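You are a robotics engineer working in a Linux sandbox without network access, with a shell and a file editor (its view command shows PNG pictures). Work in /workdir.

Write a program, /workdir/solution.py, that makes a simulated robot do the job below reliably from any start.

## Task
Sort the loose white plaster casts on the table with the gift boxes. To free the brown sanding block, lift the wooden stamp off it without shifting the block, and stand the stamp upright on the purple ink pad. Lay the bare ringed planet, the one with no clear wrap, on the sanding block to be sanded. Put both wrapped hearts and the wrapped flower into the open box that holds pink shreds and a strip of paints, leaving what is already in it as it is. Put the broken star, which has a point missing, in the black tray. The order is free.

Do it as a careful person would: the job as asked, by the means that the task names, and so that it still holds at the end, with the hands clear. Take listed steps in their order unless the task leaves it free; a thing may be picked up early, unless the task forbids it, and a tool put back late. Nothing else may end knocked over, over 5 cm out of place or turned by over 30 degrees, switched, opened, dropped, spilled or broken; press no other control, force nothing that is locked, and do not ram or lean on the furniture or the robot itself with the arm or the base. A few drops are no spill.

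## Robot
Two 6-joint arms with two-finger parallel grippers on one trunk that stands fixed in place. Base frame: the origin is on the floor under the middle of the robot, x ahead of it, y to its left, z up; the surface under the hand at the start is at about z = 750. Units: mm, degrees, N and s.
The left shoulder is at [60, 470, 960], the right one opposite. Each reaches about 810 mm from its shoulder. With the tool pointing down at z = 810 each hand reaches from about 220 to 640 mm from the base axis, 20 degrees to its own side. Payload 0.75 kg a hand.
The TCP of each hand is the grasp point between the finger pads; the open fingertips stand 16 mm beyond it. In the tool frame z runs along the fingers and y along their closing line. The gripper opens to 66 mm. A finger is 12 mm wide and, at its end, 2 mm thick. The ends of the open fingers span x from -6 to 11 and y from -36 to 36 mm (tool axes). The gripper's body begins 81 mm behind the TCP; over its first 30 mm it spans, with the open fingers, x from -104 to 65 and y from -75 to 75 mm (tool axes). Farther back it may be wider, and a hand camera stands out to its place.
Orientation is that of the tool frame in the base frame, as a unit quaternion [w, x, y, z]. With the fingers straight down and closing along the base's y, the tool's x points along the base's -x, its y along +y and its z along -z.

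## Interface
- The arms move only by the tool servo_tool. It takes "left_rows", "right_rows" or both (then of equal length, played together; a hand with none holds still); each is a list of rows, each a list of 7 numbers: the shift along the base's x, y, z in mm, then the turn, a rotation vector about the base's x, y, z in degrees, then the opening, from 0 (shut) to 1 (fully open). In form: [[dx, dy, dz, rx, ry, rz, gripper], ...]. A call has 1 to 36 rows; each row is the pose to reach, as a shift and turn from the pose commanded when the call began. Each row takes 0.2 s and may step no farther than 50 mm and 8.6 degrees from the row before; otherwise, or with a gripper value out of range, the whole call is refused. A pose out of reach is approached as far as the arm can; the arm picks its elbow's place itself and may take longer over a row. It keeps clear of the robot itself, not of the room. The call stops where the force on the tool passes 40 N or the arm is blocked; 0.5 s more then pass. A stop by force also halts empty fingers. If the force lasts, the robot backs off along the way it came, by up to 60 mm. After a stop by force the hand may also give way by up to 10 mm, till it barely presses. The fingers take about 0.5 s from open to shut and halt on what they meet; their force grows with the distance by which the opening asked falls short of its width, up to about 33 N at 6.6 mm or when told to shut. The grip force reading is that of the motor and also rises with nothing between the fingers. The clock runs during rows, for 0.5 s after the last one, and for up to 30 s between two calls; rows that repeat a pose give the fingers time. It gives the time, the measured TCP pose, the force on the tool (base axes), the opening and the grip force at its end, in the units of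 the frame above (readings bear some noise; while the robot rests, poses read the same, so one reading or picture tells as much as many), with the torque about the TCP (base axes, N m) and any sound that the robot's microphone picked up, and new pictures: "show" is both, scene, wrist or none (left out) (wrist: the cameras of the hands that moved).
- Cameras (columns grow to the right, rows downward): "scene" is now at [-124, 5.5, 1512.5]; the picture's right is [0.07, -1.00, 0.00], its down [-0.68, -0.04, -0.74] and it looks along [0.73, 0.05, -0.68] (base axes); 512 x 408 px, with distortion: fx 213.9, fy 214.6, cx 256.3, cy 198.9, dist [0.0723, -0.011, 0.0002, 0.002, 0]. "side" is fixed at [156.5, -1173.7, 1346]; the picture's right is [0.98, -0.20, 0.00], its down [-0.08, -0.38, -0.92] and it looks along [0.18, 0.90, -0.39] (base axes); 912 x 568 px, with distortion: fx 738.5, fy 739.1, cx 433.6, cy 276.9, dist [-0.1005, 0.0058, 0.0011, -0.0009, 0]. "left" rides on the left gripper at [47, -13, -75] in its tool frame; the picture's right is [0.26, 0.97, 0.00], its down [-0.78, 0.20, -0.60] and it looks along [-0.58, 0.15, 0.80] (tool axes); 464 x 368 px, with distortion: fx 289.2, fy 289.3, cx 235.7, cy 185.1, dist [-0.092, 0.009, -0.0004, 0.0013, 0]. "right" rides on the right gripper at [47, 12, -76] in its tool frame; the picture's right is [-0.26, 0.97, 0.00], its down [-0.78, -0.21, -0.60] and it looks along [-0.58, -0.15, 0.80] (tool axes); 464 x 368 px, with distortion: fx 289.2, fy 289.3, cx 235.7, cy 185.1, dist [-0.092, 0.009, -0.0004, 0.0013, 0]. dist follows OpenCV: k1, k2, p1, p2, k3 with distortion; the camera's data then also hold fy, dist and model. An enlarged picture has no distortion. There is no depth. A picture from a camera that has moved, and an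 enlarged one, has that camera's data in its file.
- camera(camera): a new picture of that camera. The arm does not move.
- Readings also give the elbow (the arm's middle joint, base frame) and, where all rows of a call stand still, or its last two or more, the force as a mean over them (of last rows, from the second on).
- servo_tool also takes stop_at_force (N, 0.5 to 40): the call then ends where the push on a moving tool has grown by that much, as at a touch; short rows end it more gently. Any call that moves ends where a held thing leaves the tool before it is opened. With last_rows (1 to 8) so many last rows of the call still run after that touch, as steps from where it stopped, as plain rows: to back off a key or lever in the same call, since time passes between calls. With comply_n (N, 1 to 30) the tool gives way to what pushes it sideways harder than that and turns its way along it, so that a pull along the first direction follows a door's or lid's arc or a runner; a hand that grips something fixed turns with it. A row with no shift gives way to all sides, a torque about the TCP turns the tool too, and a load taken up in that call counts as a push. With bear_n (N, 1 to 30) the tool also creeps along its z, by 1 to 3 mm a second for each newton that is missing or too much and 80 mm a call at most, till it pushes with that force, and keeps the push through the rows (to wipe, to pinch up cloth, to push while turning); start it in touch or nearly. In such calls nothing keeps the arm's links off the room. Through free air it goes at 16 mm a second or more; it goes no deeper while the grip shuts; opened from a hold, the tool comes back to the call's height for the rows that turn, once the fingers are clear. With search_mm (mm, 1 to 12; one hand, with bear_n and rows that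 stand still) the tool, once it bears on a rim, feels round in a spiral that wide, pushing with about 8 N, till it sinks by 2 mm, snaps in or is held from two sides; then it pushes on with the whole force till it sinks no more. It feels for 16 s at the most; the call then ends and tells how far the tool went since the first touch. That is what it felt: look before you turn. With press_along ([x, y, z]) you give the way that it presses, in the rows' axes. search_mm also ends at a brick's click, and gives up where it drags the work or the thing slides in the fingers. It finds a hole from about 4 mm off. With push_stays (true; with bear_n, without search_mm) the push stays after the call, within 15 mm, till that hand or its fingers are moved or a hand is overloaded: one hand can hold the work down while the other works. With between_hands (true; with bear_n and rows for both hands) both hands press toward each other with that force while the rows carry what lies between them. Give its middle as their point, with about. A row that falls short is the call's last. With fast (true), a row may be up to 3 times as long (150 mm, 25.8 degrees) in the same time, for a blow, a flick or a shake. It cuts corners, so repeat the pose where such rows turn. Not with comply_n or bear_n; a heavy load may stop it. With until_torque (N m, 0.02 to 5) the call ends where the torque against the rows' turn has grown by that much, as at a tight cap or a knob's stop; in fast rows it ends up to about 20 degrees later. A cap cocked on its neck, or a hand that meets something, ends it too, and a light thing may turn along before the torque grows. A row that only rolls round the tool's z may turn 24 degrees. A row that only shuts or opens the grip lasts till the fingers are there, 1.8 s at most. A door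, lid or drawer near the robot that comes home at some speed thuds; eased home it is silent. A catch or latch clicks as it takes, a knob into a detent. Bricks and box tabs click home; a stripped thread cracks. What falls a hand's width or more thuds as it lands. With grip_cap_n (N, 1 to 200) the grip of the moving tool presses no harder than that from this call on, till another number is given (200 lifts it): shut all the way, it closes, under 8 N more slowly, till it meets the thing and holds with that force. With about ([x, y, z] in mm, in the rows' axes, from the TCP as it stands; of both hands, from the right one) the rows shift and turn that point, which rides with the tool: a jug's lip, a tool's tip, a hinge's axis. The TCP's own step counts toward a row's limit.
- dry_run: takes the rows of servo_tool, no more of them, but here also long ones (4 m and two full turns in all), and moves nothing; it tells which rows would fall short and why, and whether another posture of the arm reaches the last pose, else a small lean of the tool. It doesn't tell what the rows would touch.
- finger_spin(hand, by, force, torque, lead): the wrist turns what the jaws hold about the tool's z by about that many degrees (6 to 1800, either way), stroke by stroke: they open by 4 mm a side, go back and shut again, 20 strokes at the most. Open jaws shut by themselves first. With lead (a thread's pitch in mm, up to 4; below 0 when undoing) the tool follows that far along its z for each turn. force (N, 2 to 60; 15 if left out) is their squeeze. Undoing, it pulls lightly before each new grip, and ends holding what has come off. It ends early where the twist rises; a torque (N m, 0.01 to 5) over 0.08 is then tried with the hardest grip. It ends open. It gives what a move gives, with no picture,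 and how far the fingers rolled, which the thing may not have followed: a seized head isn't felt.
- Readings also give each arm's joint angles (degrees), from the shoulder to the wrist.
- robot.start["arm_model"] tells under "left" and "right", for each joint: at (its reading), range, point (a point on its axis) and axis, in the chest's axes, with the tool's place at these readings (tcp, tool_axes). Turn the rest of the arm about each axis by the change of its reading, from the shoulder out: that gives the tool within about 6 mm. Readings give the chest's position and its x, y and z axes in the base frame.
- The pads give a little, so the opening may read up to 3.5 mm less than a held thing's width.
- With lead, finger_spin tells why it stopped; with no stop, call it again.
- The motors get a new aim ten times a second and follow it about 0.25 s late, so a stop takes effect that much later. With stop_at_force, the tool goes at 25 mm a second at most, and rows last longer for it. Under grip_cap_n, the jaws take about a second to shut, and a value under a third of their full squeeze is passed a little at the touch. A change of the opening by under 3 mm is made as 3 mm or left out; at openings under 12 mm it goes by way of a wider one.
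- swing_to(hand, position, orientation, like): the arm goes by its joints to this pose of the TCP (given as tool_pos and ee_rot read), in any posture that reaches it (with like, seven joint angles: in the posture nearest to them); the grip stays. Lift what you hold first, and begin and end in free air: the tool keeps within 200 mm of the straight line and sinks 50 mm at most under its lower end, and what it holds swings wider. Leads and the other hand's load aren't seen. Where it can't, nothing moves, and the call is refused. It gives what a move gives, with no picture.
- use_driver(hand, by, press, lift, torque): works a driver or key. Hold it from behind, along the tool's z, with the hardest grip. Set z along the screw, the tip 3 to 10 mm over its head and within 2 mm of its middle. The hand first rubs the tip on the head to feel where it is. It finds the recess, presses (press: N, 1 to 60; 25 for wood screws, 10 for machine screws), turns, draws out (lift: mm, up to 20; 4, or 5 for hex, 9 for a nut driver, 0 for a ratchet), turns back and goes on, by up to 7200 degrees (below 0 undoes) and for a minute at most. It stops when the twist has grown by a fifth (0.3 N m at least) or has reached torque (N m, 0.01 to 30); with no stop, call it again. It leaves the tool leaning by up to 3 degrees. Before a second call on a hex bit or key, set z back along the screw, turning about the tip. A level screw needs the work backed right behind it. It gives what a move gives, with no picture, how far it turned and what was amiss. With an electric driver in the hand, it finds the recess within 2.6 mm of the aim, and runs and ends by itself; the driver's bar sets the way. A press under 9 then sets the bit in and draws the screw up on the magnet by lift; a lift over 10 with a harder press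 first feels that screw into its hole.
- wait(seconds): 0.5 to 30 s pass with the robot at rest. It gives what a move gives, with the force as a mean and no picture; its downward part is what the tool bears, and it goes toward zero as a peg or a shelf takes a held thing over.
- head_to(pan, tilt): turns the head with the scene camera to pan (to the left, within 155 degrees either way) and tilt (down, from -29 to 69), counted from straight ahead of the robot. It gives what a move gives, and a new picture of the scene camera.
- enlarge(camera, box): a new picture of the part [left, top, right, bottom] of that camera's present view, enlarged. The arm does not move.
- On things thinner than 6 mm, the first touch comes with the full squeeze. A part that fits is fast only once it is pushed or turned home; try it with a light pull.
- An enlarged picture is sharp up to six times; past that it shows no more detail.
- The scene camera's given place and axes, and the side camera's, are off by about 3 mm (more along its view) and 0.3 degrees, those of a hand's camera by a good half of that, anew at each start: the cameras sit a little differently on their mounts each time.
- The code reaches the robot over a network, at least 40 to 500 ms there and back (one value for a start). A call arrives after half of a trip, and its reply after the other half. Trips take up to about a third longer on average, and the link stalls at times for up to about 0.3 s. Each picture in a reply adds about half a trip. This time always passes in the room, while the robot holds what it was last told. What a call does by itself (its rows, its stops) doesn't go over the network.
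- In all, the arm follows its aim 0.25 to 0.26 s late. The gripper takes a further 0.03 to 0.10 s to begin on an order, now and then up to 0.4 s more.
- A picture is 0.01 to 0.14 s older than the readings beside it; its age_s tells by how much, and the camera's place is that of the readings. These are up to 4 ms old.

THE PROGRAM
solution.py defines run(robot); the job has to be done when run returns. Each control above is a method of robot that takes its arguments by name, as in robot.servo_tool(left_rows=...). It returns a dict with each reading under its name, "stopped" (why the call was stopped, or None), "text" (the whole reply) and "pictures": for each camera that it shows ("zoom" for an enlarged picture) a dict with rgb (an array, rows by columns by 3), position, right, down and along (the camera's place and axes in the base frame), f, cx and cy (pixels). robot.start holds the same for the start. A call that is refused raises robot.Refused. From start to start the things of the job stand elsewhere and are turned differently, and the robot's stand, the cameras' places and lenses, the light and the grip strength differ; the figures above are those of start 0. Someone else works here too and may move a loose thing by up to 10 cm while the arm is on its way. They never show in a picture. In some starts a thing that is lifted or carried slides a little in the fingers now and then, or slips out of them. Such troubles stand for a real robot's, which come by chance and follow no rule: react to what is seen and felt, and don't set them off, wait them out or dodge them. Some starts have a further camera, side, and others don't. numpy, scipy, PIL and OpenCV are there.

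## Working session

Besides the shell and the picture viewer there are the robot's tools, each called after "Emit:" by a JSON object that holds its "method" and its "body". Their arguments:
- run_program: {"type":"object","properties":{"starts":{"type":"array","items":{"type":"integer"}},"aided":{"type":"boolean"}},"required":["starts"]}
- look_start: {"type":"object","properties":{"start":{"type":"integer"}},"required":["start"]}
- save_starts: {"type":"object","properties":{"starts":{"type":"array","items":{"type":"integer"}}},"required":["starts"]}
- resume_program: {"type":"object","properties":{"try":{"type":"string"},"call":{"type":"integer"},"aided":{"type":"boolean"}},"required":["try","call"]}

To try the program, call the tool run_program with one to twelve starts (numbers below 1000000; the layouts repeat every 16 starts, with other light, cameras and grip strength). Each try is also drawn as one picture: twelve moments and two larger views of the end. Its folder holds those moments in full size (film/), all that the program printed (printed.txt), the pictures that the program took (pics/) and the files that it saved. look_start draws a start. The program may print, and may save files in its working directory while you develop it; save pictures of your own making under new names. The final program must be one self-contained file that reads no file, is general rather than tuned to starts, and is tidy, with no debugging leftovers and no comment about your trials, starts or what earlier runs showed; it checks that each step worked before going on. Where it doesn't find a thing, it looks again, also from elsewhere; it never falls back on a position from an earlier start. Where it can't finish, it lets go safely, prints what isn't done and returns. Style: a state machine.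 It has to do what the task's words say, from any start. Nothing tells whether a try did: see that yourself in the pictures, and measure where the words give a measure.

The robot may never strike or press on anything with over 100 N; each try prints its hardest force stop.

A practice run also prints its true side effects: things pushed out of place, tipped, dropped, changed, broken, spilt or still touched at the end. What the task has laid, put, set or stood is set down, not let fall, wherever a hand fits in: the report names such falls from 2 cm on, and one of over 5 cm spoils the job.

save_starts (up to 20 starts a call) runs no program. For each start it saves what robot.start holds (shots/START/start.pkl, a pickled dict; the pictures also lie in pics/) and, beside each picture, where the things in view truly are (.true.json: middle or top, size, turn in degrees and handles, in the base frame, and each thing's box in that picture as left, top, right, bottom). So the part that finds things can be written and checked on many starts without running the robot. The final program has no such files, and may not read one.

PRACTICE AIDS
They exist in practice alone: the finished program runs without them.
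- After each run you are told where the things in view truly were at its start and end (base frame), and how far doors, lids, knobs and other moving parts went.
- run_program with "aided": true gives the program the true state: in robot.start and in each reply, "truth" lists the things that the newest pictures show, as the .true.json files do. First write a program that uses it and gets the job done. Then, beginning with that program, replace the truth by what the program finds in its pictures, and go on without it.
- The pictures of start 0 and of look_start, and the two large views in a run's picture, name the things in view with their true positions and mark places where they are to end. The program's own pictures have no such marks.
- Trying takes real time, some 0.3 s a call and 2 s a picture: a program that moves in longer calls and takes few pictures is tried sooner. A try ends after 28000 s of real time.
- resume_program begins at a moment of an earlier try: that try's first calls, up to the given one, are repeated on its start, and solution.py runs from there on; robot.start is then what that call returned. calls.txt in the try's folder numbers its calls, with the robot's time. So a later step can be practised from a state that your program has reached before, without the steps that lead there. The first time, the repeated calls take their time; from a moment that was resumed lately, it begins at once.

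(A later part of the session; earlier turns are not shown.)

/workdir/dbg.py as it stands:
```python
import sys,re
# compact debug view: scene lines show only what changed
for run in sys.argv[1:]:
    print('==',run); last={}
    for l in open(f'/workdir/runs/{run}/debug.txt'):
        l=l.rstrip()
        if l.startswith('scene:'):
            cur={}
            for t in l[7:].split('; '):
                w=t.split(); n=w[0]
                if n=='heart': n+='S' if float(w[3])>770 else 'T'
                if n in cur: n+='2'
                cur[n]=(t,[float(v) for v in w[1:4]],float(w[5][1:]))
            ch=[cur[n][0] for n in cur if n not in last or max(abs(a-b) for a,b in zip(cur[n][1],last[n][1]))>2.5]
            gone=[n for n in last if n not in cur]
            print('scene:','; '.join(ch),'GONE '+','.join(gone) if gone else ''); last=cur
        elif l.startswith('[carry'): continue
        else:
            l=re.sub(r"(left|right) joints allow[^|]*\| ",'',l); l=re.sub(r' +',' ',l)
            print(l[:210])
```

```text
truly, at the start (base frame, mm): stamp middle [414.0, -170.0, 820.0], turned -90.0 degrees; ink pad middle [410.0, -76.0, 757.0], turned 0.0 degrees; wrapped plaster heart middle [413.0, 340.0, 760.0], turned -90.0 degrees; sample box top [382.0, 179.0, 753.0], turned -88.0 degrees; wrapped plaster flower middle [389.0, 441.0, 760.0], turned 91.0 degrees; wrapped plaster heart middle [413.0, 10.0, 793.0], turned -90.0 degrees; plaster planet middle [415.0, -250.0, 761.0], turned 0.0 degrees; sanding block middle [415.0, -170.0, 766.0], turned -90.0 degrees; broken plaster star middle [430.0, -327.0, 759.0], turned 4.0 degrees; black tray top [530.0, -320.0, 754.0], turned -89.0 degrees; sample box tuck flap middle [476.0, 182.0, 928.0], turned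 to 59.0 degrees (shut 0.0, open 90.0); sample box lid middle [456.0, 181.0, 855.0], turned to 115.0 degrees (shut 0.0, open 150.0); gift box lid middle [596.0, -134.0, 909.0], turned to -0.0 degrees (shut 0.0, open 150.0); green paint pot lid middle [409.0, 166.0, 797.0], turned to -0.0 degrees (shut 0.0, open 160.0); orange paint pot lid middle [409.0, 138.0, 797.0], turned to -0.0 degrees (shut 0.0, open 160.0); sponge middle [415.0, 10.0, 767.0]
truly, at the end (base frame, mm): stamp middle [409.0, -77.0, 803.0], turned -2.0 degrees; ink pad middle [411.0, -76.0, 757.0], turned 0.0 degrees; wrapped plaster heart middle [363.0, 187.0, 801.0], turned -99.0 degrees; wrapped plaster flower middle [369.0, 245.0, 800.0], turned 82.0 degrees; wrapped plaster heart middle [361.0, 119.0, 798.0], turned -66.0 degrees; plaster planet middle [414.0, -170.0, 790.0], turned 68.0 degrees; sanding block middle [415.0, -170.0, 766.0], turned -90.0 degrees; broken plaster star middle [529.0, -328.0, 764.0], turned 3.0 degrees; black tray top [531.0, -320.0, 754.0], turned -89.0 degrees; gift box lid middle [573.0, 585.0, 965.0], turned to -0.0 degrees (shut 0.0, open 150.0); gift box lid middle [592.0, 502.0, 965.0], turned to -0.0 degrees (shut 0.0, open 150.0); gift box middle [573.0, 601.0, 948.0], turned 0.0 degrees; gift box middle [592.0, 486.0, 948.0], turned 180.0 degrees; gift box lid middle [600.0, 479.0, 909.0], turned to -0.0 degrees (shut 0.0, open 150.0); gift box lid middle [592.0, 598.0, 909.0], turned to -0.0 degrees (shut 0.0, open 150.0); gift box middle [599.0, 495.0, 892.0], turned 2.0 degrees
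truly, parts that move: sample box tuck flap turns from 0 (shut) to 90 (open) degrees: 59 at the start, 59 to 59 on the way, 59 at the end; sample box lid turns from 0 (shut) to 150 (open) degrees: 115 at the start, 115 to 115 on the way, 115 at the end; gift box lid turns from 0 (shut) to 150 (open) degrees: -0 at the start, -0 to -0 on the way, -0 at the end; green paint pot lid turns from 0 (shut) to 160 (open) degrees: -0 at the start, -0 to -0 on the way, -0 at the end; orange paint pot lid turns from 0 (shut) to 160 (open) degrees: -0 at the start, -0 to -0 on the way, -0 at the end; gift box lid turns from 0 (shut) to 150 (open) degrees: -0 at the start, -0 to -0 on the way, -0 at the end; gift box lid turns from 0 (shut) to 150 (open) degrees: -0 at the start, -0 to -0 on the way, -0 at the end; gift box lid turns from 0 (shut) to 150 (open) degrees: -0 at the start, -0 to -0 on the way, -0 at the end
Done.

start 112: the program ran to its end; ended at 465 s after 265 calls; force stops 0; side effects: none; picture: runs/021_start112/film.png
truly, at the start (base frame, mm): stamp middle [364.0, -120.0, 820.0], turned -90.0 degrees; ink pad middle [360.0, -26.0, 757.0], turned 0.0 degrees; wrapped plaster heart middle [355.0, 420.0, 760.0], turned -169.0 degrees; sample box top [332.0, 229.0, 753.0], turned -88.0 degrees; wrapped plaster flower middle [366.0, 571.0, 761.0], turned -17.0 degrees; wrapped plaster heart middle [363.0, 60.0, 793.0], turned -90.0 degrees; plaster planet middle [365.0, -200.0, 761.0], turned 0.0 degrees; sanding block middle [365.0, -120.0, 766.0], turned -90.0 degrees; broken plaster star middle [325.0, -375.0, 759.0], turned 80.0 degrees; black tray top [503.0, -286.0, 754.0], turned 65.0 degrees; sample box tuck flap middle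 [426.0, 232.0, 928.0], turned to 59.0 degrees (shut 0.0, open 90.0); sample box lid middle [406.0, 231.0, 855.0], turned to 115.0 degrees (shut 0.0, open 150.0); gift box lid middle [553.0, 194.0, 965.0], turned to -0.0 degrees (shut 0.0, open 150.0); gift box middle [553.0, 178.0, 948.0], turned -180.0 degrees; gift box lid middle [562.0, 281.0, 965.0], turned to -0.0 degrees (shut 0.0, open 150.0); gift box lid middle [556.0, 171.0, 909.0], turned to -0.0 degrees (shut 0.0, open 150.0)
truly, at the end (base frame, mm): stamp middle [361.0, -24.0, 803.0], turned -11.0 degrees; ink pad middle [361.0, -26.0, 757.0], turned 0.0 degrees; wrapped plaster heart middle [320.0, 217.0, 801.0], turned 175.0 degrees; wrapped plaster flower middle [323.0, 163.0, 799.0], turned -139.0 degrees; wrapped plaster heart middle [315.0, 291.0, 799.0], turned -97.0 degrees; plaster planet middle [358.0, -121.0, 790.0], turned -91.0 degrees; sanding block middle [364.0, -121.0, 766.0], turned -90.0 degrees; broken plaster star middle [508.0, -284.0, 764.0], turned 108.0 degrees; black tray top [504.0, -286.0, 754.0], turned 65.0 degrees; gift box lid middle [542.0, 552.0, 965.0], turned to -0.0 degrees (shut 0.0, open 150.0); gift box lid middle [523.0, 635.0, 965.0], turned to -0.0 degrees (shut 0.0, open 150.0); gift box middle [542.0, 536.0, 948.0], turned 180.0 degrees; gift box middle [523.0, 651.0, 948.0], turned -1.0 degrees; gift box lid middle [550.0, 529.0, 909.0], turned to -0.0 degrees (shut 0.0, open 150.0); gift box lid middle [565.0, 395.0, 965.0], turned to -0.0 degrees (shut 0.0, open 150.0); gift box middle [549.0, 545.0, 892.0], turned 2.0 degrees
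truly, parts that move: sample box tuck flap turns from 0 (shut) to 90 (open) degrees: 59 at the start, 59 to 59 on the way, 59 at the end; sample box lid turns from 0 (shut) to 150 (open) degrees: 115 at the start, 115 to 115 on the way, 115 at the end; gift box lid turns from 0 (shut) to 150 (open) degrees: -0 at the start, -0 to -0 on the way, -0 at the end; gift box lid turns from 0 (shut) to 150 (open) degrees: -0 at the start, -0 to -0 on the way, -0 at the end; gift box lid turns from 0 (shut) to 150 (open) degrees: -0 at the start, -0 to -0 on the way, -0 at the end; gift box lid turns from 0 (shut) to 150 (open) degrees: -0 at the start, -0 to -0 on the way, -0 at the end; gift box lid turns from 0 (shut) to 150 (open) degrees: -0 at the start, -0 to -0 on the way, -0 at the end; gift box lid turns from 0 (shut) to 150 (open) degrees: -0 at the start, -0 to -0 on the way, -0 at the end
Trouble in 'carry': the left arm was stopped: stopped in row 7 (left hand): the held thing left the tool; the commanded pose is now the measured one
Done.

start 113: the program ran to its end; ended at 391 s after 223 calls; force stops 0; side effects: none; picture: runs/021_start113/film.png
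truly, at the start (base frame, mm): stamp middle [414.0, -270.0, 820.0], turned -90.0 degrees; ink pad middle [410.0, -176.0, 757.0], turned 0.0 degrees; wrapped plaster heart middle [389.0, 250.0, 760.0], turned 93.0 degrees; sample box top [382.0, 79.0, 753.0], turned -88.0 degrees; wrapped plaster flower middle [398.0, 396.0, 760.0], turned 115.0 degrees; wrapped plaster heart middle [413.0, -90.0, 793.0], turned -90.0 degrees; plaster planet middle [415.0, -350.0, 761.0], turned 0.0 degrees; sanding block middle [415.0, -270.0, 766.0], turned -90.0 degrees; broken plaster star middle [393.0, -463.0, 759.0], turned -129.0 degrees; black tray top [530.0, -420.0, 754.0], turned -89.0 degrees; sample box tuck flap middle [476.0, 82.0, 928.0], turned to 59.0 degrees (shut 0.0, open 90.0); sample box lid middle [456.0, 81.0, 855.0], turned to 115.0 degrees (shut 0.0, open 150.0); green paint pot lid middle [409.0, 66.0, 797.0], turned to -0.0 degrees (shut 0.0, open 160.0); yellow paint pot lid middle [408.0, 95.0, 797.0], turned to -0.0 degrees (shut 0.0, open 160.0); orange paint pot lid middle [409.0, 38.0, 797.0], turned to -0.0 degrees (shut 0.0, open 160.0); brown paint pot lid middle [407.0, 123.0, 797.0], turned to -0.0 degrees (shut 0.0, open 160.0)
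truly, at the end (base frame, mm): stamp middle [416.0, -176.0, 803.0], turned -175.0 degrees; ink pad middle [411.0, -175.0, 757.0], turned -1.0 degrees; wrapped plaster heart middle [370.0, 74.0, 804.0], turned 129.0 degrees; wrapped plaster flower middle [363.0, 144.0, 799.0], turned 80.0 degrees; wrapped plaster heart middle [360.0, 17.0, 798.0], turned -179.0 degrees; plaster planet middle [413.0, -264.0, 790.0], turned -79.0 degrees; sanding block middle [414.0, -269.0, 766.0], turned -90.0 degrees; broken plaster star middle [528.0, -414.0, 764.0], turned -149.0 degrees; black tray top [531.0, -420.0, 754.0], turned -89.0 degrees; gift box lid middle [573.0, 485.0, 965.0], turned to -0.0 degrees (shut 0.0, open 150.0); gift box middle [573.0, 501.0, 948.0], turned -1.0 degrees; gift box lid middle [592.0, 402.0, 965.0], turned to -0.0 degrees (shut 0.0, open 150.0); gift box lid middle [592.0, 498.0, 909.0], turned to -0.0 degrees (shut 0.0, open 150.0); gift box middle [592.0, 386.0, 948.0], turned 180.0 degrees; gift box middle [592.0, 514.0, 892.0], turned 1.0 degrees; card offcut middle [450.0, -550.0, 751.0], turned -90.0 degrees
truly, parts that move: sample box tuck flap turns from 0 (shut) to 90 (open) degrees: 59 at the start, 59 to 59 on the way, 59 at the end; sample box lid turns from 0 (shut) to 150 (open) degrees: 115 at the start, 115 to 115 on the way, 115 at the end; green paint pot lid turns from 0 (shut) to 160 (open) degrees: -0 at the start, -0 to -0 on the way, -0 at the end; yellow paint pot lid turns from 0 (shut) to 160 (open) degrees: -0 at the start, -0 to -0 on the way, -0 at the end; orange paint pot lid turns from 0 (shut) to 160 (open) degrees: -0 at the start, -0 to -0 on the way, -0 at the end; brown paint pot lid turns from 0 (shut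) to 160 (open) degrees: -0 at the start, -0 to -0 on the way, -0 at the end; gift box lid turns from 0 (shut) to 150 (open) degrees: -0 at the start, -0 to -0 on the way, -0 at the end; gift box lid turns from 0 (shut) to 150 (open) degrees: -0 at the start, -0 to -0 on the way, -0 at the end
Done.

start 114: the program ran to its end; ended at 671 s after 356 calls; force stops 0; side effects: none; picture: runs/021_start114/film.png
truly, at the start (base frame, mm): stamp middle [364.0, -170.0, 820.0], turned -90.0 degrees; ink pad middle [360.0, -76.0, 757.0], turned 0.0 degrees; wrapped plaster heart middle [326.0, 345.0, 760.0], turned -167.0 degrees; sample box top [332.0, 179.0, 753.0], turned -88.0 degrees; wrapped plaster flower middle [353.0, 487.0, 760.0], turned -155.0 degrees; wrapped plaster heart middle [363.0, 10.0, 793.0], turned -90.0 degrees; plaster planet middle [365.0, -250.0, 761.0], turned 0.0 degrees; sanding block middle [365.0, -170.0, 766.0], turned -90.0 degrees; broken plaster star middle [337.0, -335.0, 759.0], turned -176.0 degrees; black tray top [501.0, -329.0, 754.0], turned 88.0 degrees; sample box tuck flap middle [426.0, 182.0, 928.0], turned to 59.0 degrees (shut 0.0, open 90.0); sample box lid middle [406.0, 181.0, 855.0], turned to 115.0 degrees (shut 0.0, open 150.0); pink paint pot lid middle [360.0, 109.0, 797.0], turned to -0.0 degrees (shut 0.0, open 160.0); orange paint pot lid middle [359.0, 138.0, 797.0], turned to -0.0 degrees (shut 0.0, open 160.0); green paint pot lid middle [359.0, 166.0, 797.0], turned to -0.0 degrees (shut 0.0, open 160.0); yellow paint pot lid middle [358.0, 195.0, 797.0], turned to -0.0 degrees (shut 0.0, open 160.0)
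truly, at the end (base frame, mm): stamp middle [370.0, -87.0, 803.0], turned 178.0 degrees; ink pad middle [362.0, -83.0, 757.0], turned 0.0 degrees; wrapped plaster heart middle [305.0, 146.0, 802.0], turned 122.0 degrees; wrapped plaster flower middle [311.0, 86.0, 798.0], turned 175.0 degrees; wrapped plaster heart middle [291.0, 214.0, 799.0], turned -79.0 degrees; plaster planet middle [364.0, -171.0, 790.0], turned -98.0 degrees; sanding block middle [365.0, -171.0, 766.0], turned -90.0 degrees; broken plaster star middle [499.0, -328.0, 764.0], turned -177.0 degrees; black tray top [502.0, -330.0, 754.0], turned 87.0 degrees; gift box lid middle [523.0, 585.0, 965.0], turned to -0.0 degrees (shut 0.0, open 150.0); gift box lid middle [542.0, 502.0, 965.0], turned to -0.0 degrees (shut 0.0, open 150.0); gift box middle [523.0, 601.0, 948.0], turned -1.0 degrees; gift box middle [542.0, 486.0, 948.0], turned 180.0 degrees; gift box lid middle [542.0, 598.0, 909.0], turned to -0.0 degrees (shut 0.0, open 150.0); gift box lid middle [549.0, 479.0, 909.0], turned to -0.0 degrees (shut 0.0, open 150.0); gift box middle [549.0, 495.0, 892.0], turned 2.0 degrees
truly, parts that move: sample box tuck flap turns from 0 (shut) to 90 (open) degrees: 59 at the start, 59 to 59 on the way, 59 at the end; sample box lid turns from 0 (shut) to 150 (open) degrees: 115 at the start, 114.2 to 115 on the way, 114.3 at the end; pink paint pot lid turns from 0 (shut) to 160 (open) degrees: -0 at the start, -0 to -0 on the way, -0 at the end; orange paint pot lid turns from 0 (shut) to 160 (open) degrees: -0 at the start, -0 to -0 on the way, -0 at the end; green paint pot lid turns from 0 (shut) to 160 (open) degrees: -0 at the start, -0 to -0 on the way, -0 at the end; yellow paint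 pot lid turns from 0 (shut) to 160 (open) degrees: -0 at the start, -0 to -0 on the way, -0 at the end; gift box lid turns from 0 (shut) to 150 (open) degrees: -0 at the start, -0 to -0 on the way, -0 at the end; gift box lid turns from 0 (shut) to 150 (open) degrees: -0 at the start, -0 to -0 on the way, -0 at the end
Trouble in 'aim': the broken star isn't where it was
Trouble in 'check_target': the sanding block isn't where it was
Trouble in 'grip': the fingers missed the heart
Trouble in 'grip': the fingers missed the heart
Done.

start 115: the program ran to its end; ended at 471 s after 270 calls; force stops 0; side effects: none; picture: runs/021_start115/film.png
truly, at the start (base frame, mm): stamp middle [414.0, -320.0, 820.0], turned -90.0 degrees; ink pad middle [410.0, -226.0, 757.0], turned 0.0 degrees; wrapped plaster heart middle [395.0, 223.0, 760.0], turned -158.0 degrees; sample box top [382.0, 29.0, 753.0], turned -88.0 degrees; wrapped plaster flower middle [402.0, 331.0, 760.0], turned -78.0 degrees; wrapped plaster heart middle [413.0, -140.0, 793.0], turned -90.0 degrees; plaster planet middle [415.0, -400.0, 761.0], turned 0.0 degrees; sanding block middle [415.0, -320.0, 766.0], turned -90.0 degrees; broken plaster star middle [399.0, -502.0, 759.0], turned 21.0 degrees; black tray top [554.0, -472.0, 754.0], turned 165.0 degrees; sample box tuck flap middle [476.0, 32.0, 928.0], turned to 59.0 degrees (shut 0.0, open 90.0); sample box lid middle [456.0, 31.0, 855.0], turned to 115.0 degrees (shut 0.0, open 150.0); yellow paint pot lid middle [408.0, 45.0, 797.0], turned to -0.0 degrees (shut 0.0, open 160.0); green paint pot lid middle [409.0, 16.0, 797.0], turned to -0.0 degrees (shut 0.0, open 160.0); brown paint pot lid middle [407.0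, 73.0, 797.0], turned to -0.0 degrees (shut 0.0, open 160.0); orange paint pot lid middle [409.0, -12.0, 797.0], turned to -0.0 degrees (shut 0.0, open 160.0)
truly, at the end (base frame, mm): stamp middle [408.0, -224.0, 803.0], turned -6.0 degrees; ink pad middle [410.0, -226.0, 757.0], turned 0.0 degrees; wrapped plaster heart middle [368.0, 32.0, 803.0], turned -94.0 degrees; sample box top [383.0, 29.0, 753.0], turned -88.0 degrees; wrapped plaster flower middle [370.0, -34.0, 799.0], turned -128.0 degrees; wrapped plaster heart middle [345.0, 100.0, 790.0], turned -127.0 degrees; plaster planet middle [410.0, -317.0, 790.0], turned -77.0 degrees; sanding block middle [414.0, -320.0, 766.0], turned -90.0 degrees; broken plaster star middle [554.0, -477.0, 764.0], turned 41.0 degrees; black tray top [554.0, -472.0, 754.0], turned 165.0 degrees; gift box lid middle [573.0, 435.0, 965.0], turned to -0.0 degrees (shut 0.0, open 150.0); gift box middle [573.0, 451.0, 948.0], turned -1.0 degrees; gift box lid middle [592.0, 448.0, 909.0], turned to -0.0 degrees (shut 0.0, open 150.0); gift box middle [592.0, 464.0, 892.0], turned 1.0 degrees; gift box lid middle [592.0, 352.0, 965.0], turned to -0.0 degrees (shut 0.0, open 150.0); card offcut middle [450.0, -600.0, 751.0], turned -90.0 degrees
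truly, parts that move: sample box tuck flap turns from 0 (shut) to 90 (open) degrees: 59 at the start, 58.9 to 59 on the way, 58.9 at the end; sample box lid turns from 0 (shut) to 150 (open) degrees: 115 at the start, 115 to 115.4 on the way, 115.4 at the end; yellow paint pot lid turns from 0 (shut) to 160 (open) degrees: -0 at the start, -0 to -0 on the way, -0 at the end; green paint pot lid turns from 0 (shut) to 160 (open) degrees: -0 at the start, -0 to -0 on the way, -0 at the end; brown paint pot lid turns from 0 (shut) to 160 (open) degrees: -0 at the start, -0 to -0 on the way, -0 at the end; orange paint pot lid turns from 0 (shut) to 160 (open) degrees: -0 at the start, -0 to -0 on the way, -0 at the end; gift box lid turns from 0 (shut) to 150 (open) degrees: -0 at the start, -0 to -0 on the way, -0 at the end; gift box lid turns from 0 (shut) to 150 (open) degrees: -0 at the start, -0 to -0 on the way, -0 at the end
Trouble in 'aim': the heart isn't where it was
Not done: a heart wasn't found.

start 116: the program ran to its end; ended at 514 s after 267 calls; force stops 0; side effects: none; picture: runs/021_start116/film.png
truly, at the start (base frame, mm): stamp middle [414.0, -270.0, 820.0], turned -90.0 degrees; ink pad middle [410.0, -176.0, 757.0], turned 0.0 degrees; wrapped plaster heart middle [393.0, 303.0, 760.0], turned 176.0 degrees; sample box top [382.0, 79.0, 753.0], turned -88.0 degrees; wrapped plaster flower middle [416.0, 399.0, 760.0], turned -38.0 degrees; wrapped plaster heart middle [413.0, -90.0, 793.0], turned -90.0 degrees; plaster planet middle [415.0, -350.0, 761.0], turned 0.0 degrees; sanding block middle [415.0, -270.0, 766.0], turned -90.0 degrees; broken plaster star middle [409.0, -442.0, 759.0], turned 160.0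 degrees; black tray top [530.0, -420.0, 754.0], turned -89.0 degrees; gift box lid middle [596.0, -234.0, 909.0], turned to -0.0 degrees (shut 0.0, open 150.0); gift box middle [597.0, -218.0, 892.0], turned -2.0 degrees; sample box tuck flap middle [476.0, 82.0, 928.0], turned to 59.0 degrees (shut 0.0, open 90.0); gift box lid middle [602.0, -192.0, 853.0], turned to -0.0 degrees (shut 0.0, open 150.0); sample box lid middle [456.0, 81.0, 855.0], turned to 115.0 degrees (shut 0.0, open 150.0); gift box middle [603.0, -207.0, 836.0], turned -178.0 degrees
truly, at the end (base frame, mm): stamp middle [417.0, -180.0, 803.0], turned -177.0 degrees; ink pad middle [411.0, -176.0, 757.0], turned 0.0 degrees; wrapped plaster heart middle [366.0, 69.0, 801.0], turned 101.0 degrees; sample box top [386.0, 80.0, 753.0], turned -89.0 degrees; wrapped plaster flower middle [367.0, 147.0, 799.0], turned -42.0 degrees; wrapped plaster heart middle [366.0, 14.0, 798.0], turned -174.0 degrees; plaster planet middle [414.0, -271.0, 790.0], turned 35.0 degrees; sanding block middle [414.0, -271.0, 766.0], turned -90.0 degrees; broken plaster star middle [532.0, -414.0, 764.0], turned 159.0 degrees; black tray top [530.0, -420.0, 754.0], turned -89.0 degrees; gift box lid middle [573.0, 485.0, 965.0], turned to -0.0 degrees (shut 0.0, open 150.0); gift box middle [573.0, 501.0, 948.0], turned -1.0 degrees; gift box lid middle [592.0, 402.0, 965.0], turned to -0.0 degrees (shut 0.0, open 150.0); gift box lid middle [592.0, 498.0, 909.0], turned to -0.0 degrees (shut 0.0, open 150.0); gift box middle [592.0, 514.0, 892.0], turned 1.0 degrees; gift box middle [592.0, 386.0, 948.0], turned 180.0 degrees
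truly, parts that move: gift box lid turns from 0 (shut) to 150 (open) degrees: -0 at the start, -0 to -0 on the way, -0 at the end; sample box tuck flap turns from 0 (shut) to 90 (open) degrees: 59 at the start, 59 to 59 on the way, 59 at the end; gift box lid turns from 0 (shut) to 150 (open) degrees: -0 at the start, -0 to -0 on the way, -0 at the end; sample box lid turns from 0 (shut) to 150 (open) degrees: 115 at the start, 115 to 115 on the way, 115 at the end; gift box lid turns from 0 (shut) to 150 (open) degrees: -0 at the start, -0 to -0 on the way, -0 at the end; gift box lid turns from 0 (shut) to 150 (open) degrees: -0 at the start, -0 to -0 on the way, -0 at the end; gift box lid turns from 0 (shut) to 150 (open) degrees: -0 at the start, -0 to -0 on the way, -0 at the end; blue paint pot lid turns from 0 (shut) to 160 (open) degrees: -0 at the start, -0 to -0 on the way, -0 at the end
Trouble in 'carry': the right arm was stopped: stopped in row 6 (right hand): the held thing left the tool; the commanded pose is now the measured one
Trouble in 'check_target': the sanding block isn't where it was
Done.

start 117: the program ran to its end; ended at 515 s after 255 calls; force stops 0; side effects: wrapped plaster heart was let fall 3 cm into its place; picture: runs/021_start117/film.png
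truly, at the start (base frame, mm): stamp middle [314.0, -270.0, 820.0], turned -90.0 degrees; ink pad middle [310.0, -176.0, 757.0], turned 0.0 degrees; wrapped plaster heart middle [312.0, 248.0, 760.0], turned -1.0 degrees; sample box top [282.0, 79.0, 753.0], turned -88.0 degrees; wrapped plaster flower middle [286.0, 375.0, 760.0], turned 16.0 degrees; wrapped plaster heart middle [313.0, -90.0, 793.0], turned -90.0 degrees; plaster planet middle [315.0, -350.0, 761.0], turned 0.0 degrees; sanding block middle [315.0, -270.0, 766.0], turned -90.0 degrees; broken plaster star middle [281.0, -476.0, 759.0], turned 32.0 degrees; black tray top [430.0, -420.0, 754.0], turned -89.0 degrees; sample box tuck flap middle [376.0, 82.0, 928.0], turned to 59.0 degrees (shut 0.0, open 90.0); gift box lid middle [496.0, -234.0, 909.0], turned to -0.0 degrees (shut 0.0, open 150.0); gift box middle [497.0, -218.0, 892.0], turned -2.0 degrees; sample box lid middle [356.0, 81.0, 855.0], turned to 115.0 degrees (shut 0.0, open 150.0); gift box lid middle [503.0, 44.0, 965.0], turned to -0.0 degrees (shut 0.0, open 150.0); gift box middle [503.0, 28.0, 948.0], turned -180.0 degrees
truly, at the end (base frame, mm): stamp middle [309.0, -175.0, 803.0], turned -6.0 degrees; ink pad middle [310.0, -176.0, 757.0], turned 0.0 degrees; wrapped plaster heart middle [265.0, 11.0, 798.0], turned -76.0 degrees; sample box top [283.0, 79.0, 753.0], turned -88.0 degrees; wrapped plaster flower middle [265.0, 142.0, 799.0], turned -48.0 degrees; wrapped plaster heart middle [292.0, -57.0, 801.0], turned -29.0 degrees; plaster planet middle [313.0, -273.0, 790.0], turned -114.0 degrees; sanding block middle [314.0, -271.0, 766.0], turned -90.0 degrees; broken plaster star middle [431.0, -425.0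, 764.0], turned 20.0 degrees; black tray top [430.0, -420.0, 754.0], turned -89.0 degrees; gift box lid middle [473.0, 485.0, 965.0], turned to -0.0 degrees (shut 0.0, open 150.0); gift box middle [473.0, 501.0, 948.0], turned -1.0 degrees; gift box lid middle [492.0, 402.0, 965.0], turned to -0.0 degrees (shut 0.0, open 150.0); gift box lid middle [493.0, 498.0, 909.0], turned to -0.0 degrees (shut 0.0, open 150.0); gift box middle [492.0, 514.0, 892.0], turned 1.0 degrees; gift box middle [492.0, 386.0, 948.0], turned 180.0 degrees
truly, parts that move: sample box tuck flap turns from 0 (shut) to 90 (open) degrees: 59 at the start, 59 to 59 on the way, 59 at the end; gift box lid turns from 0 (shut) to 150 (open) degrees: -0 at the start, -0 to -0 on the way, -0 at the end; sample box lid turns from 0 (shut) to 150 (open) degrees: 115 at the start, 115 to 115 on the way, 115 at the end; gift box lid turns from 0 (shut) to 150 (open) degrees: -0 at the start, -0 to -0 on the way, -0 at the end; gift box lid turns from 0 (shut) to 150 (open) degrees: -0 at the start, -0 to -0 on the way, -0 at the end; gift box lid turns from 0 (shut) to 150 (open) degrees: -0 at the start, -0 to -0 on the way, -0 at the end; gift box lid turns from 0 (shut) to 150 (open) degrees: -0 at the start, -0 to -0 on the way, -0 at the end; blue paint pot lid turns from 0 (shut) to 160 (open) degrees: -0 at the start, -0 to -0 on the way, -0 at the end
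Trouble in 'carry': the right arm was stopped: stopped in row 15 (right hand): the held thing left the tool; the commanded pose is now the measured one
Trouble in 'carry': the left arm was stopped: stopped in row 10 (left hand): the held thing left the tool; the commanded pose is now the measured one
Not done: the heart isn't at the open box.

start 118: the program ran to its end; ended at 494 s after 252 calls; force stops 0; side effects: none; picture: runs/021_start118/film.png
truly, at the start (base frame, mm): stamp middle [314.0, -170.0, 820.0], turned -90.0 degrees; ink pad middle [310.0, -76.0, 757.0], turned 0.0 degrees; wrapped plaster heart middle [270.0, 340.0, 760.0], turned 93.0 degrees; sample box top [282.0, 179.0, 753.0], turned -88.0 degrees; wrapped plaster flower middle [298.0, 546.0, 760.0], turned 88.0 degrees; wrapped plaster heart middle [313.0, 10.0, 793.0], turned -90.0 degrees; plaster planet middle [315.0, -250.0, 761.0], turned 0.0 degrees; sanding block middle [315.0, -170.0, 766.0], turned -90.0 degrees; broken plaster star middle [294.0, -348.0, 759.0], turned 143.0 degrees; black tray top [469.0, -330.0, 754.0], turned 91.0 degrees; sample box tuck flap middle [376.0, 182.0, 928.0], turned to 59.0 degrees (shut 0.0, open 90.0); gift box lid middle [496.0, -134.0, 909.0], turned to -0.0 degrees (shut 0.0, open 150.0); gift box lid middle [503.0, 144.0, 965.0], turned to -0.0 degrees (shut 0.0, open 150.0); sample box lid middle [356.0, 181.0, 855.0], turned to 115.0 degrees (shut 0.0, open 150.0); gift box middle [497.0, -118.0, 892.0], turned -2.0 degrees; gift box middle [503.0, 128.0, 948.0], turned -180.0 degrees
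truly, at the end (base frame, mm): stamp middle [306.0, -76.0, 803.0], turned -6.0 degrees; ink pad middle [310.0, -76.0, 757.0], turned 0.0 degrees; wrapped plaster heart middle [269.0, 185.0, 803.0], turned 55.0 degrees; sample box top [283.0, 179.0, 753.0], turned -89.0 degrees; wrapped plaster flower middle [263.0, 116.0, 798.0], turned 50.0 degrees; wrapped plaster heart middle [265.0, 248.0, 800.0], turned -104.0 degrees; plaster planet middle [313.0, -169.0, 790.0], turned -37.0 degrees; sanding block middle [314.0, -171.0, 766.0], turned -90.0 degrees; broken plaster star middle [470.0, -326.0, 764.0], turned 151.0 degrees; black tray top [469.0, -330.0, 754.0], turned 91.0 degrees; gift box lid middle [473.0, 585.0, 965.0], turned to -0.0 degrees (shut 0.0, open 150.0); gift box lid middle [492.0, 502.0, 965.0], turned to -0.0 degrees (shut 0.0, open 150.0); gift box middle [473.0, 601.0, 948.0], turned -1.0 degrees; gift box middle [492.0, 486.0, 948.0], turned 180.0 degrees; gift box lid middle [500.0, 479.0, 909.0], turned to -0.0 degrees (shut 0.0, open 150.0); gift box lid middle [493.0, 598.0, 909.0], turned to -0.0 degrees (shut 0.0, open 150.0)
truly, parts that move: sample box tuck flap turns from 0 (shut) to 90 (open) degrees: 59 at the start, 59 to 59 on the way, 59 at the end; gift box lid turns from 0 (shut) to 150 (open) degrees: -0 at the start, -0 to -0 on the way, -0 at the end; gift box lid turns from 0 (shut) to 150 (open) degrees: -0 at the start, -0 to -0 on the way, -0 at the end; sample box lid turns from 0 (shut) to 150 (open) degrees: 115 at the start, 115 to 115.3 on the way, 115.3 at the end; gift box lid turns from 0 (shut) to 150 (open) degrees: -0 at the start, -0 to -0 on the way, -0 at the end; gift box lid turns from 0 (shut) to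 150 (open) degrees: -0 at the start, -0 to -0 on the way, -0 at the end; gift box lid turns from 0 (shut) to 150 (open) degrees: -0 at the start, -0 to -0 on the way, -0 at the end; gift box lid turns from 0 (shut) to 150 (open) degrees: -0 at the start, -0 to -0 on the way, -0 at the end
Trouble in 'aim': the flower isn't where it was
Trouble in 'descend': the left arm was stopped: it fell short
Done.

start 119: the program ran to its end; ended at 433 s after 250 calls; force stops 0; side effects: none; picture: runs/021_start119/film.png
truly, at the start (base frame, mm): stamp middle [414.0, -270.0, 820.0], turned -90.0 degrees; ink pad middle [410.0, -176.0, 757.0], turned 0.0 degrees; wrapped plaster heart middle [413.0, 240.0, 760.0], turned -90.0 degrees; sample box top [382.0, 79.0, 753.0], turned -88.0 degrees; wrapped plaster flower middle [410.0, 312.0, 760.0], turned 4.0 degrees; wrapped plaster heart middle [413.0, -90.0, 793.0], turned -90.0 degrees; plaster planet middle [415.0, -350.0, 761.0], turned 0.0 degrees; sanding block middle [415.0, -270.0, 766.0], turned -90.0 degrees; broken plaster star middle [394.0, -459.0, 759.0], turned 93.0 degrees; black tray top [530.0, -420.0, 754.0], turned -89.0 degrees; sample box tuck flap middle [476.0, 82.0, 928.0], turned to 59.0 degrees (shut 0.0, open 90.0); sample box lid middle [456.0, 81.0, 855.0], turned to 115.0 degrees (shut 0.0, open 150.0); green paint pot lid middle [409.0, 66.0, 797.0], turned to -0.0 degrees (shut 0.0, open 160.0); yellow paint pot lid middle [408.0, 95.0, 797.0], turned to -0.0 degrees (shut 0.0, open 160.0); orange paint pot lid middle [409.0, 38.0, 797.0], turned to -0.0 degrees (shut 0.0, open 160.0); brown paint pot lid middle [407.0, 123.0, 797.0], turned to -0.0 degrees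 (shut 0.0, open 160.0)
truly, at the end (base frame, mm): stamp middle [417.0, -179.0, 803.0], turned -177.0 degrees; ink pad middle [411.0, -175.0, 757.0], turned 0.0 degrees; wrapped plaster heart middle [364.0, 79.0, 803.0], turned -100.0 degrees; wrapped plaster flower middle [347.0, 130.0, 791.0], turned 87.0 degrees; wrapped plaster heart middle [360.0, 14.0, 798.0], turned -97.0 degrees; plaster planet middle [411.0, -269.0, 790.0], turned -83.0 degrees; sanding block middle [414.0, -271.0, 766.0], turned -90.0 degrees; broken plaster star middle [535.0, -417.0, 764.0], turned 141.0 degrees; black tray top [530.0, -420.0, 754.0], turned -89.0 degrees; gift box lid middle [573.0, 485.0, 965.0], turned to -0.0 degrees (shut 0.0, open 150.0); gift box middle [573.0, 501.0, 948.0], turned -1.0 degrees; gift box lid middle [592.0, 402.0, 965.0], turned to -0.0 degrees (shut 0.0, open 150.0); gift box lid middle [592.0, 498.0, 909.0], turned to -0.0 degrees (shut 0.0, open 150.0); gift box middle [592.0, 386.0, 948.0], turned 180.0 degrees; gift box middle [592.0, 514.0, 892.0], turned 1.0 degrees; card offcut middle [450.0, -550.0, 751.0], turned -90.0 degrees
truly, parts that move: sample box tuck flap turns from 0 (shut) to 90 (open) degrees: 59 at the start, 59 to 59 on the way, 59 at the end; sample box lid turns from 0 (shut) to 150 (open) degrees: 115 at the start, 115 to 115 on the way, 115 at the end; green paint pot lid turns from 0 (shut) to 160 (open) degrees: -0 at the start, -0 to -0 on the way, -0 at the end; yellow paint pot lid turns from 0 (shut) to 160 (open) degrees: -0 at the start, -0 to -0 on the way, -0 at the end; orange paint pot lid turns from 0 (shut) to 160 (open) degrees: -0 at the start, -0 to -0 on the way, -0 at the end; brown paint pot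 lid turns from 0 (shut) to 160 (open) degrees: -0 at the start, -0 to -0 on the way, -0 at the end; gift box lid turns from 0 (shut) to 150 (open) degrees: -0 at the start, -0 to -0 on the way, -0 at the end; gift box lid turns from 0 (shut) to 150 (open) degrees: -0 at the start, -0 to -0 on the way, -0 at the end
Done.
```

```bash
cd /workdir; for r in runs/021_*; do python3 dbg.py ${r#runs/} | grep -v " cal " | grep -B4 -A3 -E "TROUBLE|!!" | cut -c1-170 | sed "s/^/${r#runs/021_start} /"; done
```

```text
108  carried miss [-1. -1.4 -0.1 -0.3 -0.1 -0.4] gap 54.5 f -12
108  feel 16.5/8 15.2/8 12.6/7 10.2/9 10.1/11 9.9/18 touch
108  set miss [ 2.4 -1.2 -0.1 -0.3 -0.7 -0.1] gap 54.5 f 18
108  eased miss [ 1.7 -0.9 1.7 -0.2 -0.3 -0.2] gap 54.5 f -14
108  !! call 211 time_s: 416.5 | left hand out of reach, approached as far as the arm can: row 5 (row 5: the arm would meet the robot's body; short by 10.0 mm and 1.0 degrees
108 TROUBLE the left arm was stopped: it fell short call 211
108 [recover call 211 t 416]
108 scene: heart 301 345 750 y-6 s0.70 
108 [choose call 217 t 424]
109  look flower shift [ 2. -0.5] turn -1 score 0.50 pics 4 call 177
109  feel 11.8/6 10.3/6 9.4/12 touch
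109  down miss [ 0.3 0.6 0.4 -0.1 -0.2 0.2] gap 65.6 f 12
109  shut miss [-0.4 0.2 0.4 -0.3 -0.1 0.4] gap 52.9 f -2
109  !! call 184 time_s: 306.6 | stopped in row 6 (left hand): the held thing left the tool; the commanded pose is now the measured one stopped in row 6 (left hand): the held
109 TROUBLE the left arm was stopped: stopped in row 6 (left hand): the held thing left the tool; the commanded pose is now the measured one call 184
109 [recover call 184 t 307]
109 scene: flower 381 416 750 y9 s0.74 
109 [choose call 192 t 314]
110  look heart shift [1. 2.5] turn 1 score 0.84 pics 10 call 253
110  feel 11.9/7 10.0/8 9.0/14 touch
110  down miss [-0.1 0.3 -0. -0.3 0.2 0.1] gap 65.1 f 14
110  shut miss [-1.8 1.1 0.7 0.1 0.4 0.4] gap 54.6 f 0
110  !! call 260 time_s: 488.2 | heard: thud | stopped in row 34 (left hand): the held thing left the tool; the commanded pose is now the measured one stopped in row 34 (left
110 TROUBLE the left arm was stopped: stopped in row 34 (left hand): the held thing left the tool; the commanded pose is now the measured one call 260
110 [recover call 260 t 488]
110 scene:  GONE heartT
110 scene:  
112  look flower shift [-1. 3.] turn 6 score 0.62 pics 5 call 169
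112  feel 12.6/7 10.9/9 10.7/15 touch
112  down miss [ 1.1 0.5 1.7 -0.1 -0.3 0.6] gap 65.0 f 15
112  shut miss [ 1.9 2. 1.8 0.1 -0.2 0.6] gap 52.8 f -2
112  !! call 176 time_s: 303.4 | stopped in row 7 (left hand): the held thing left the tool; the commanded pose is now the measured one stopped in row 7 (left hand): the held
112 TROUBLE the left arm was stopped: stopped in row 7 (left hand): the held thing left the tool; the commanded pose is now the measured one call 176
112 [recover call 176 t 303]
112 scene: flower 372 591 750 y17 s0.72 
112 [choose call 184 t 314]
114 scene: pad 356 -76 750 y0 s0.51; stamp 359 -80 764 y0 s0.71 
114 [choose call 88 t 159]
114 MOVE broken star: right y-177 l4 q5=35 room18 turn0 up34 bk0 slot None cost5 to [ 493.3 -325.7 754. ]
114  look broken star shift [-13. -14.5] turn 20 score 0.09 pics 7 call 91
114 TROUBLE the broken star isn't where it was call 91
114 [recover call 91 t 172]
114 scene: star 373 -375 750 y-174 s0.82 
114 [choose call 98 t 182]
114 --
114  down miss [-0.8 0.2 -1.8 -0. 0. -0. ] gap 61.6 f 13
114  shut miss [-2.7 0.4 1.3 -0. 0.1 0.1] gap 43.8 f -1
114  carried miss [-0.1 1.1 0.1 0.2 0. 0.1] gap 43.8 f 3
114  look sanding block shift [-0.5 -1.5] turn 0 score 0.37 pics 12 call 156
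114 TROUBLE the sanding block isn't where it was call 156
114 [recover call 156 t 286]
114  carried miss [ 1.3 -0.1 -0.5 -0.3 -0. 0.2] gap 43.8 f 2
114  feel 16.9/5 14.6/5 12.3/5 11.4/10 11.4/14 touch
114 --
114 MOVE PRE heart: left y-39 l32 q5=22 room7 turn0 up16 bk0 slot None cost39 to [340.1 383. 750. ]
114  look heart shift [1. 1.5] turn -1 score 0.83 pics 7 call 236
114  feel 11.7/12 11.5/24 touch
114  down miss [-1.3 0.1 2.5 0. 0. 0.3] gap 65.1 f 24
114  !! call 241 time_s: 446.1 | stopped in row 2 (left hand): the held thing left the tool; the commanded pose is now the measured one stopped in row 2 (left hand): the held
114  shut miss [-0.6 0.2 1.1 -0.1 0.3 0.7] gap 0.0 f 0
114 TROUBLE the fingers missed the heart call 242
114 [recover call 242 t 447]
114 scene: box 319 165 750 y5 s0.88; sponge 358 4 750 y-89 s0.94; heart 314 299 750 y-171 s0.63 
114 [choose call 250 t 458]
114 MOVE PRE heart: left y-81 l24 q5=22 room3 turn0 PUSH slot None cost76 to [309.5 330.6 750. ]
114  look heart shift [2.5 0. ] turn 3 score 0.54 pics 8 call 253
114  fork miss [ 0.8 0.6 3. 0.3 -0.1 0.1] gap 66.1 f 5
114  !! call 257 time_s: 479.5 | stopped in row 2 (left hand): the held thing left the tool; the commanded pose is now the measured one stopped in row 2 (left hand): the held
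114  pushed miss [ 0.8 0.4 3.9 -0.2 -0.1 0.3] gap 53.9 f -11
114 scene: heart 307 322 750 y-174 s0.79 
114 [choose call 267 t 493]
114 --
114  look heart shift [1. 2.] turn 0 score 0.85 pics 9 call 270
114  feel 12.1/8 9.7/8 9.4/21 touch
114  down miss [-0.6 -0.9 0.4 0. 0.1 -0. ] gap 65.1 f 21
114  shut miss [ 1.2 -0.7 1.4 -0.1 0. 0.1] gap 0.0 f -4
114 TROUBLE the fingers missed the heart call 276
114 [recover call 276 t 520]
114 scene: box 311 154 750 y11 s0.87; pad 357 -82 750 y0 s0.63; sponge 360 -4 750 y-88 s0.91; stamp 360 -86 764 y0 s0.69; heart 309 292 750 y-172 s0.69 
114 [choose call 284 t 531]
114 MOVE PRE heart: left y-82 l40 q5=36 room4 turn0 PUSH slot None cost75 to [305. 323.2 750. ]
114  look heart shift [2. 1.] turn 0 score 0.58 pics 10 call 287
114  fork miss [-0.6 0.8 2.5 -0.1 0.3 0.1] gap 66.1 f 8
114  !! call 291 time_s: 554.5 | stopped in row 2 (left hand): the held thing left the tool; the commanded pose is now the measured one stopped in row 2 (left hand): the held
114  pushed miss [ 2.2 0.3 3.7 -0.3 -0.5 -0.3] gap 53.9 f -11
114 scene: heart 303 313 750 y-171 s0.76 
114 [choose call 301 t 568]
115  gains {0.0: 0.05}
115 [choose call 235 t 380]
115 MOVE heart: left y177 l4 q5=33 room55 turn-30 up24 bk0 slot 0.0 cost13 to [343. 43.8 790. ]
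115  look heart shift [13. 8.] turn 1 score 0.31 pics 6 call 238
115 TROUBLE the heart isn't where it was call 238
115 [recover call 238 t 395]
115 scene:  GONE heartT
115 scene:  
116 MOVE heart: right y41 l24 q5=23 room7 turn-80 up34 bk24 slot -63.0 cost44 to [367.1 16.2 790. ]
116  look heart shift [-0.5 -1.5] turn -3 score 0.68 pics 6 call 39
116  down miss [-0.4 1.6 2.1 0.2 -0.3 0.3] gap 66.0 f 7
116  shut miss [ 0.6 2.5 2.1 0.2 -0.2 -0.2] gap 54.8 f 4
116  !! call 43 time_s: 88.4 | stopped in row 6 (right hand): the held thing left the tool; the commanded pose is now the measured one stopped in row 6 (right hand): the held
116 TROUBLE the right arm was stopped: stopped in row 6 (right hand): the held thing left the tool; the commanded pose is now the measured one call 43
116 [recover call 43 t 88]
116 scene: heart 421 -88 782 y-91 s0.64 
116 [choose call 51 t 98]
116 --
116  down miss [-0. 0.9 -0.2 0.1 -0.1 -0.2] gap 61.8 f 13
116  shut miss [-2.1 1.4 1.2 0.1 0.3 -0.2] gap 44.0 f -3
116  carried miss [-0.4 -0. 0.5 -0.1 0.1 0. ] gap 44.0 f 1
116  look sanding block shift [ 1. -2.5] turn 1 score 0.30 pics 13 call 162
116 TROUBLE the sanding block isn't where it was call 162
116 [recover call 162 t 310]
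116  carried miss [-2.3 0.6 0.4 -0.1 0. 0.1] gap 44.0 f 2
116  feel 17.4/5 14.9/6 13.1/6 11.0/8 10.5/10 10.3/15 touch
117 MOVE heart: right y-136 l-20 q5=24 room10 turn-20 up34 bk40 slot 63.0 cost35 to [270.1 141.3 790. ]
117  look heart shift [-1. -1.5] turn -1 score 0.74 pics 6 call 40
117  down miss [ 0.8 -0.8 1.8 0.4 -0.1 0.1] gap 65.9 f 7
117  shut miss [ 2.1 0.3 1.9 0.3 -0.3 -0.3] gap 54.4 f 6
117  !! call 44 time_s: 96.8 | stopped in row 15 (right hand): the held thing left the tool; the commanded pose is now the measured one stopped in row 15 (right hand): the he
117 TROUBLE the right arm was stopped: stopped in row 15 (right hand): the held thing left the tool; the commanded pose is now the measured one call 44
117 [recover call 44 t 97]
117 scene: heart 305 -51 782 y-33 s0.62 
117  gains {-63.0: -0.0, 63.0: 0.05, 0.0: -0.02}
117 --
117  look heart shift [1.5 1. ] turn -2 score 0.74 pics 7 call 206
117  feel 12.3/7 9.8/6 8.8/6 8.5/16 touch
117  down miss [ 0.8 0.2 -0.5 0.1 -0. -0. ] gap 64.6 f 16
117  shut miss [-0.1 1.9 0.6 0.5 0.2 -0.1] gap 54.7 f -3
117  !! call 214 time_s: 435.4 | stopped in row 10 (left hand): the held thing left the tool; the commanded pose is now the measured one stopped in row 10 (left hand): the he
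117 TROUBLE the left arm was stopped: stopped in row 10 (left hand): the held thing left the tool; the commanded pose is now the measured one call 214
117 [recover call 214 t 435]
117 scene: heart 310 316 750 y-77 s0.73 
117 [choose call 222 t 447]
118 scene: planet 309 -167 781 y-38 s0.78 
118 [choose call 157 t 287]
118 MOVE flower: left y-153 l-12 q5=11 room7 turn-40 up24 bk12 slot -63.0 cost38 to [265.6 118.5 790. ]
118  look flower shift [0.5 1.5] turn 7 score 0.40 pics 6 call 160
118 TROUBLE the flower isn't where it was call 160
118 [recover call 160 t 302]
118 scene:  
118 [choose call 167 t 312]
118 MOVE flower: left y-153 l-12 q5=11 room7 turn-40 up24 bk12 slot -63.0 cost38 to [265.6 118.5 790. ]
118  look flower shift [0.5 1.5] turn 7 score 0.39 pics 7 call 170
118  !! call 172 time_s: 330.7 | left hand out of reach, approached as far as the arm can: row 1 (row 1: the arm would meet the robot's body; short by 3.0 mm and 0.0 degrees)
118 TROUBLE the left arm was stopped: it fell short call 172
118 [recover call 172 t 331]
118 scene:  
118 [choose call 179 t 341]
```

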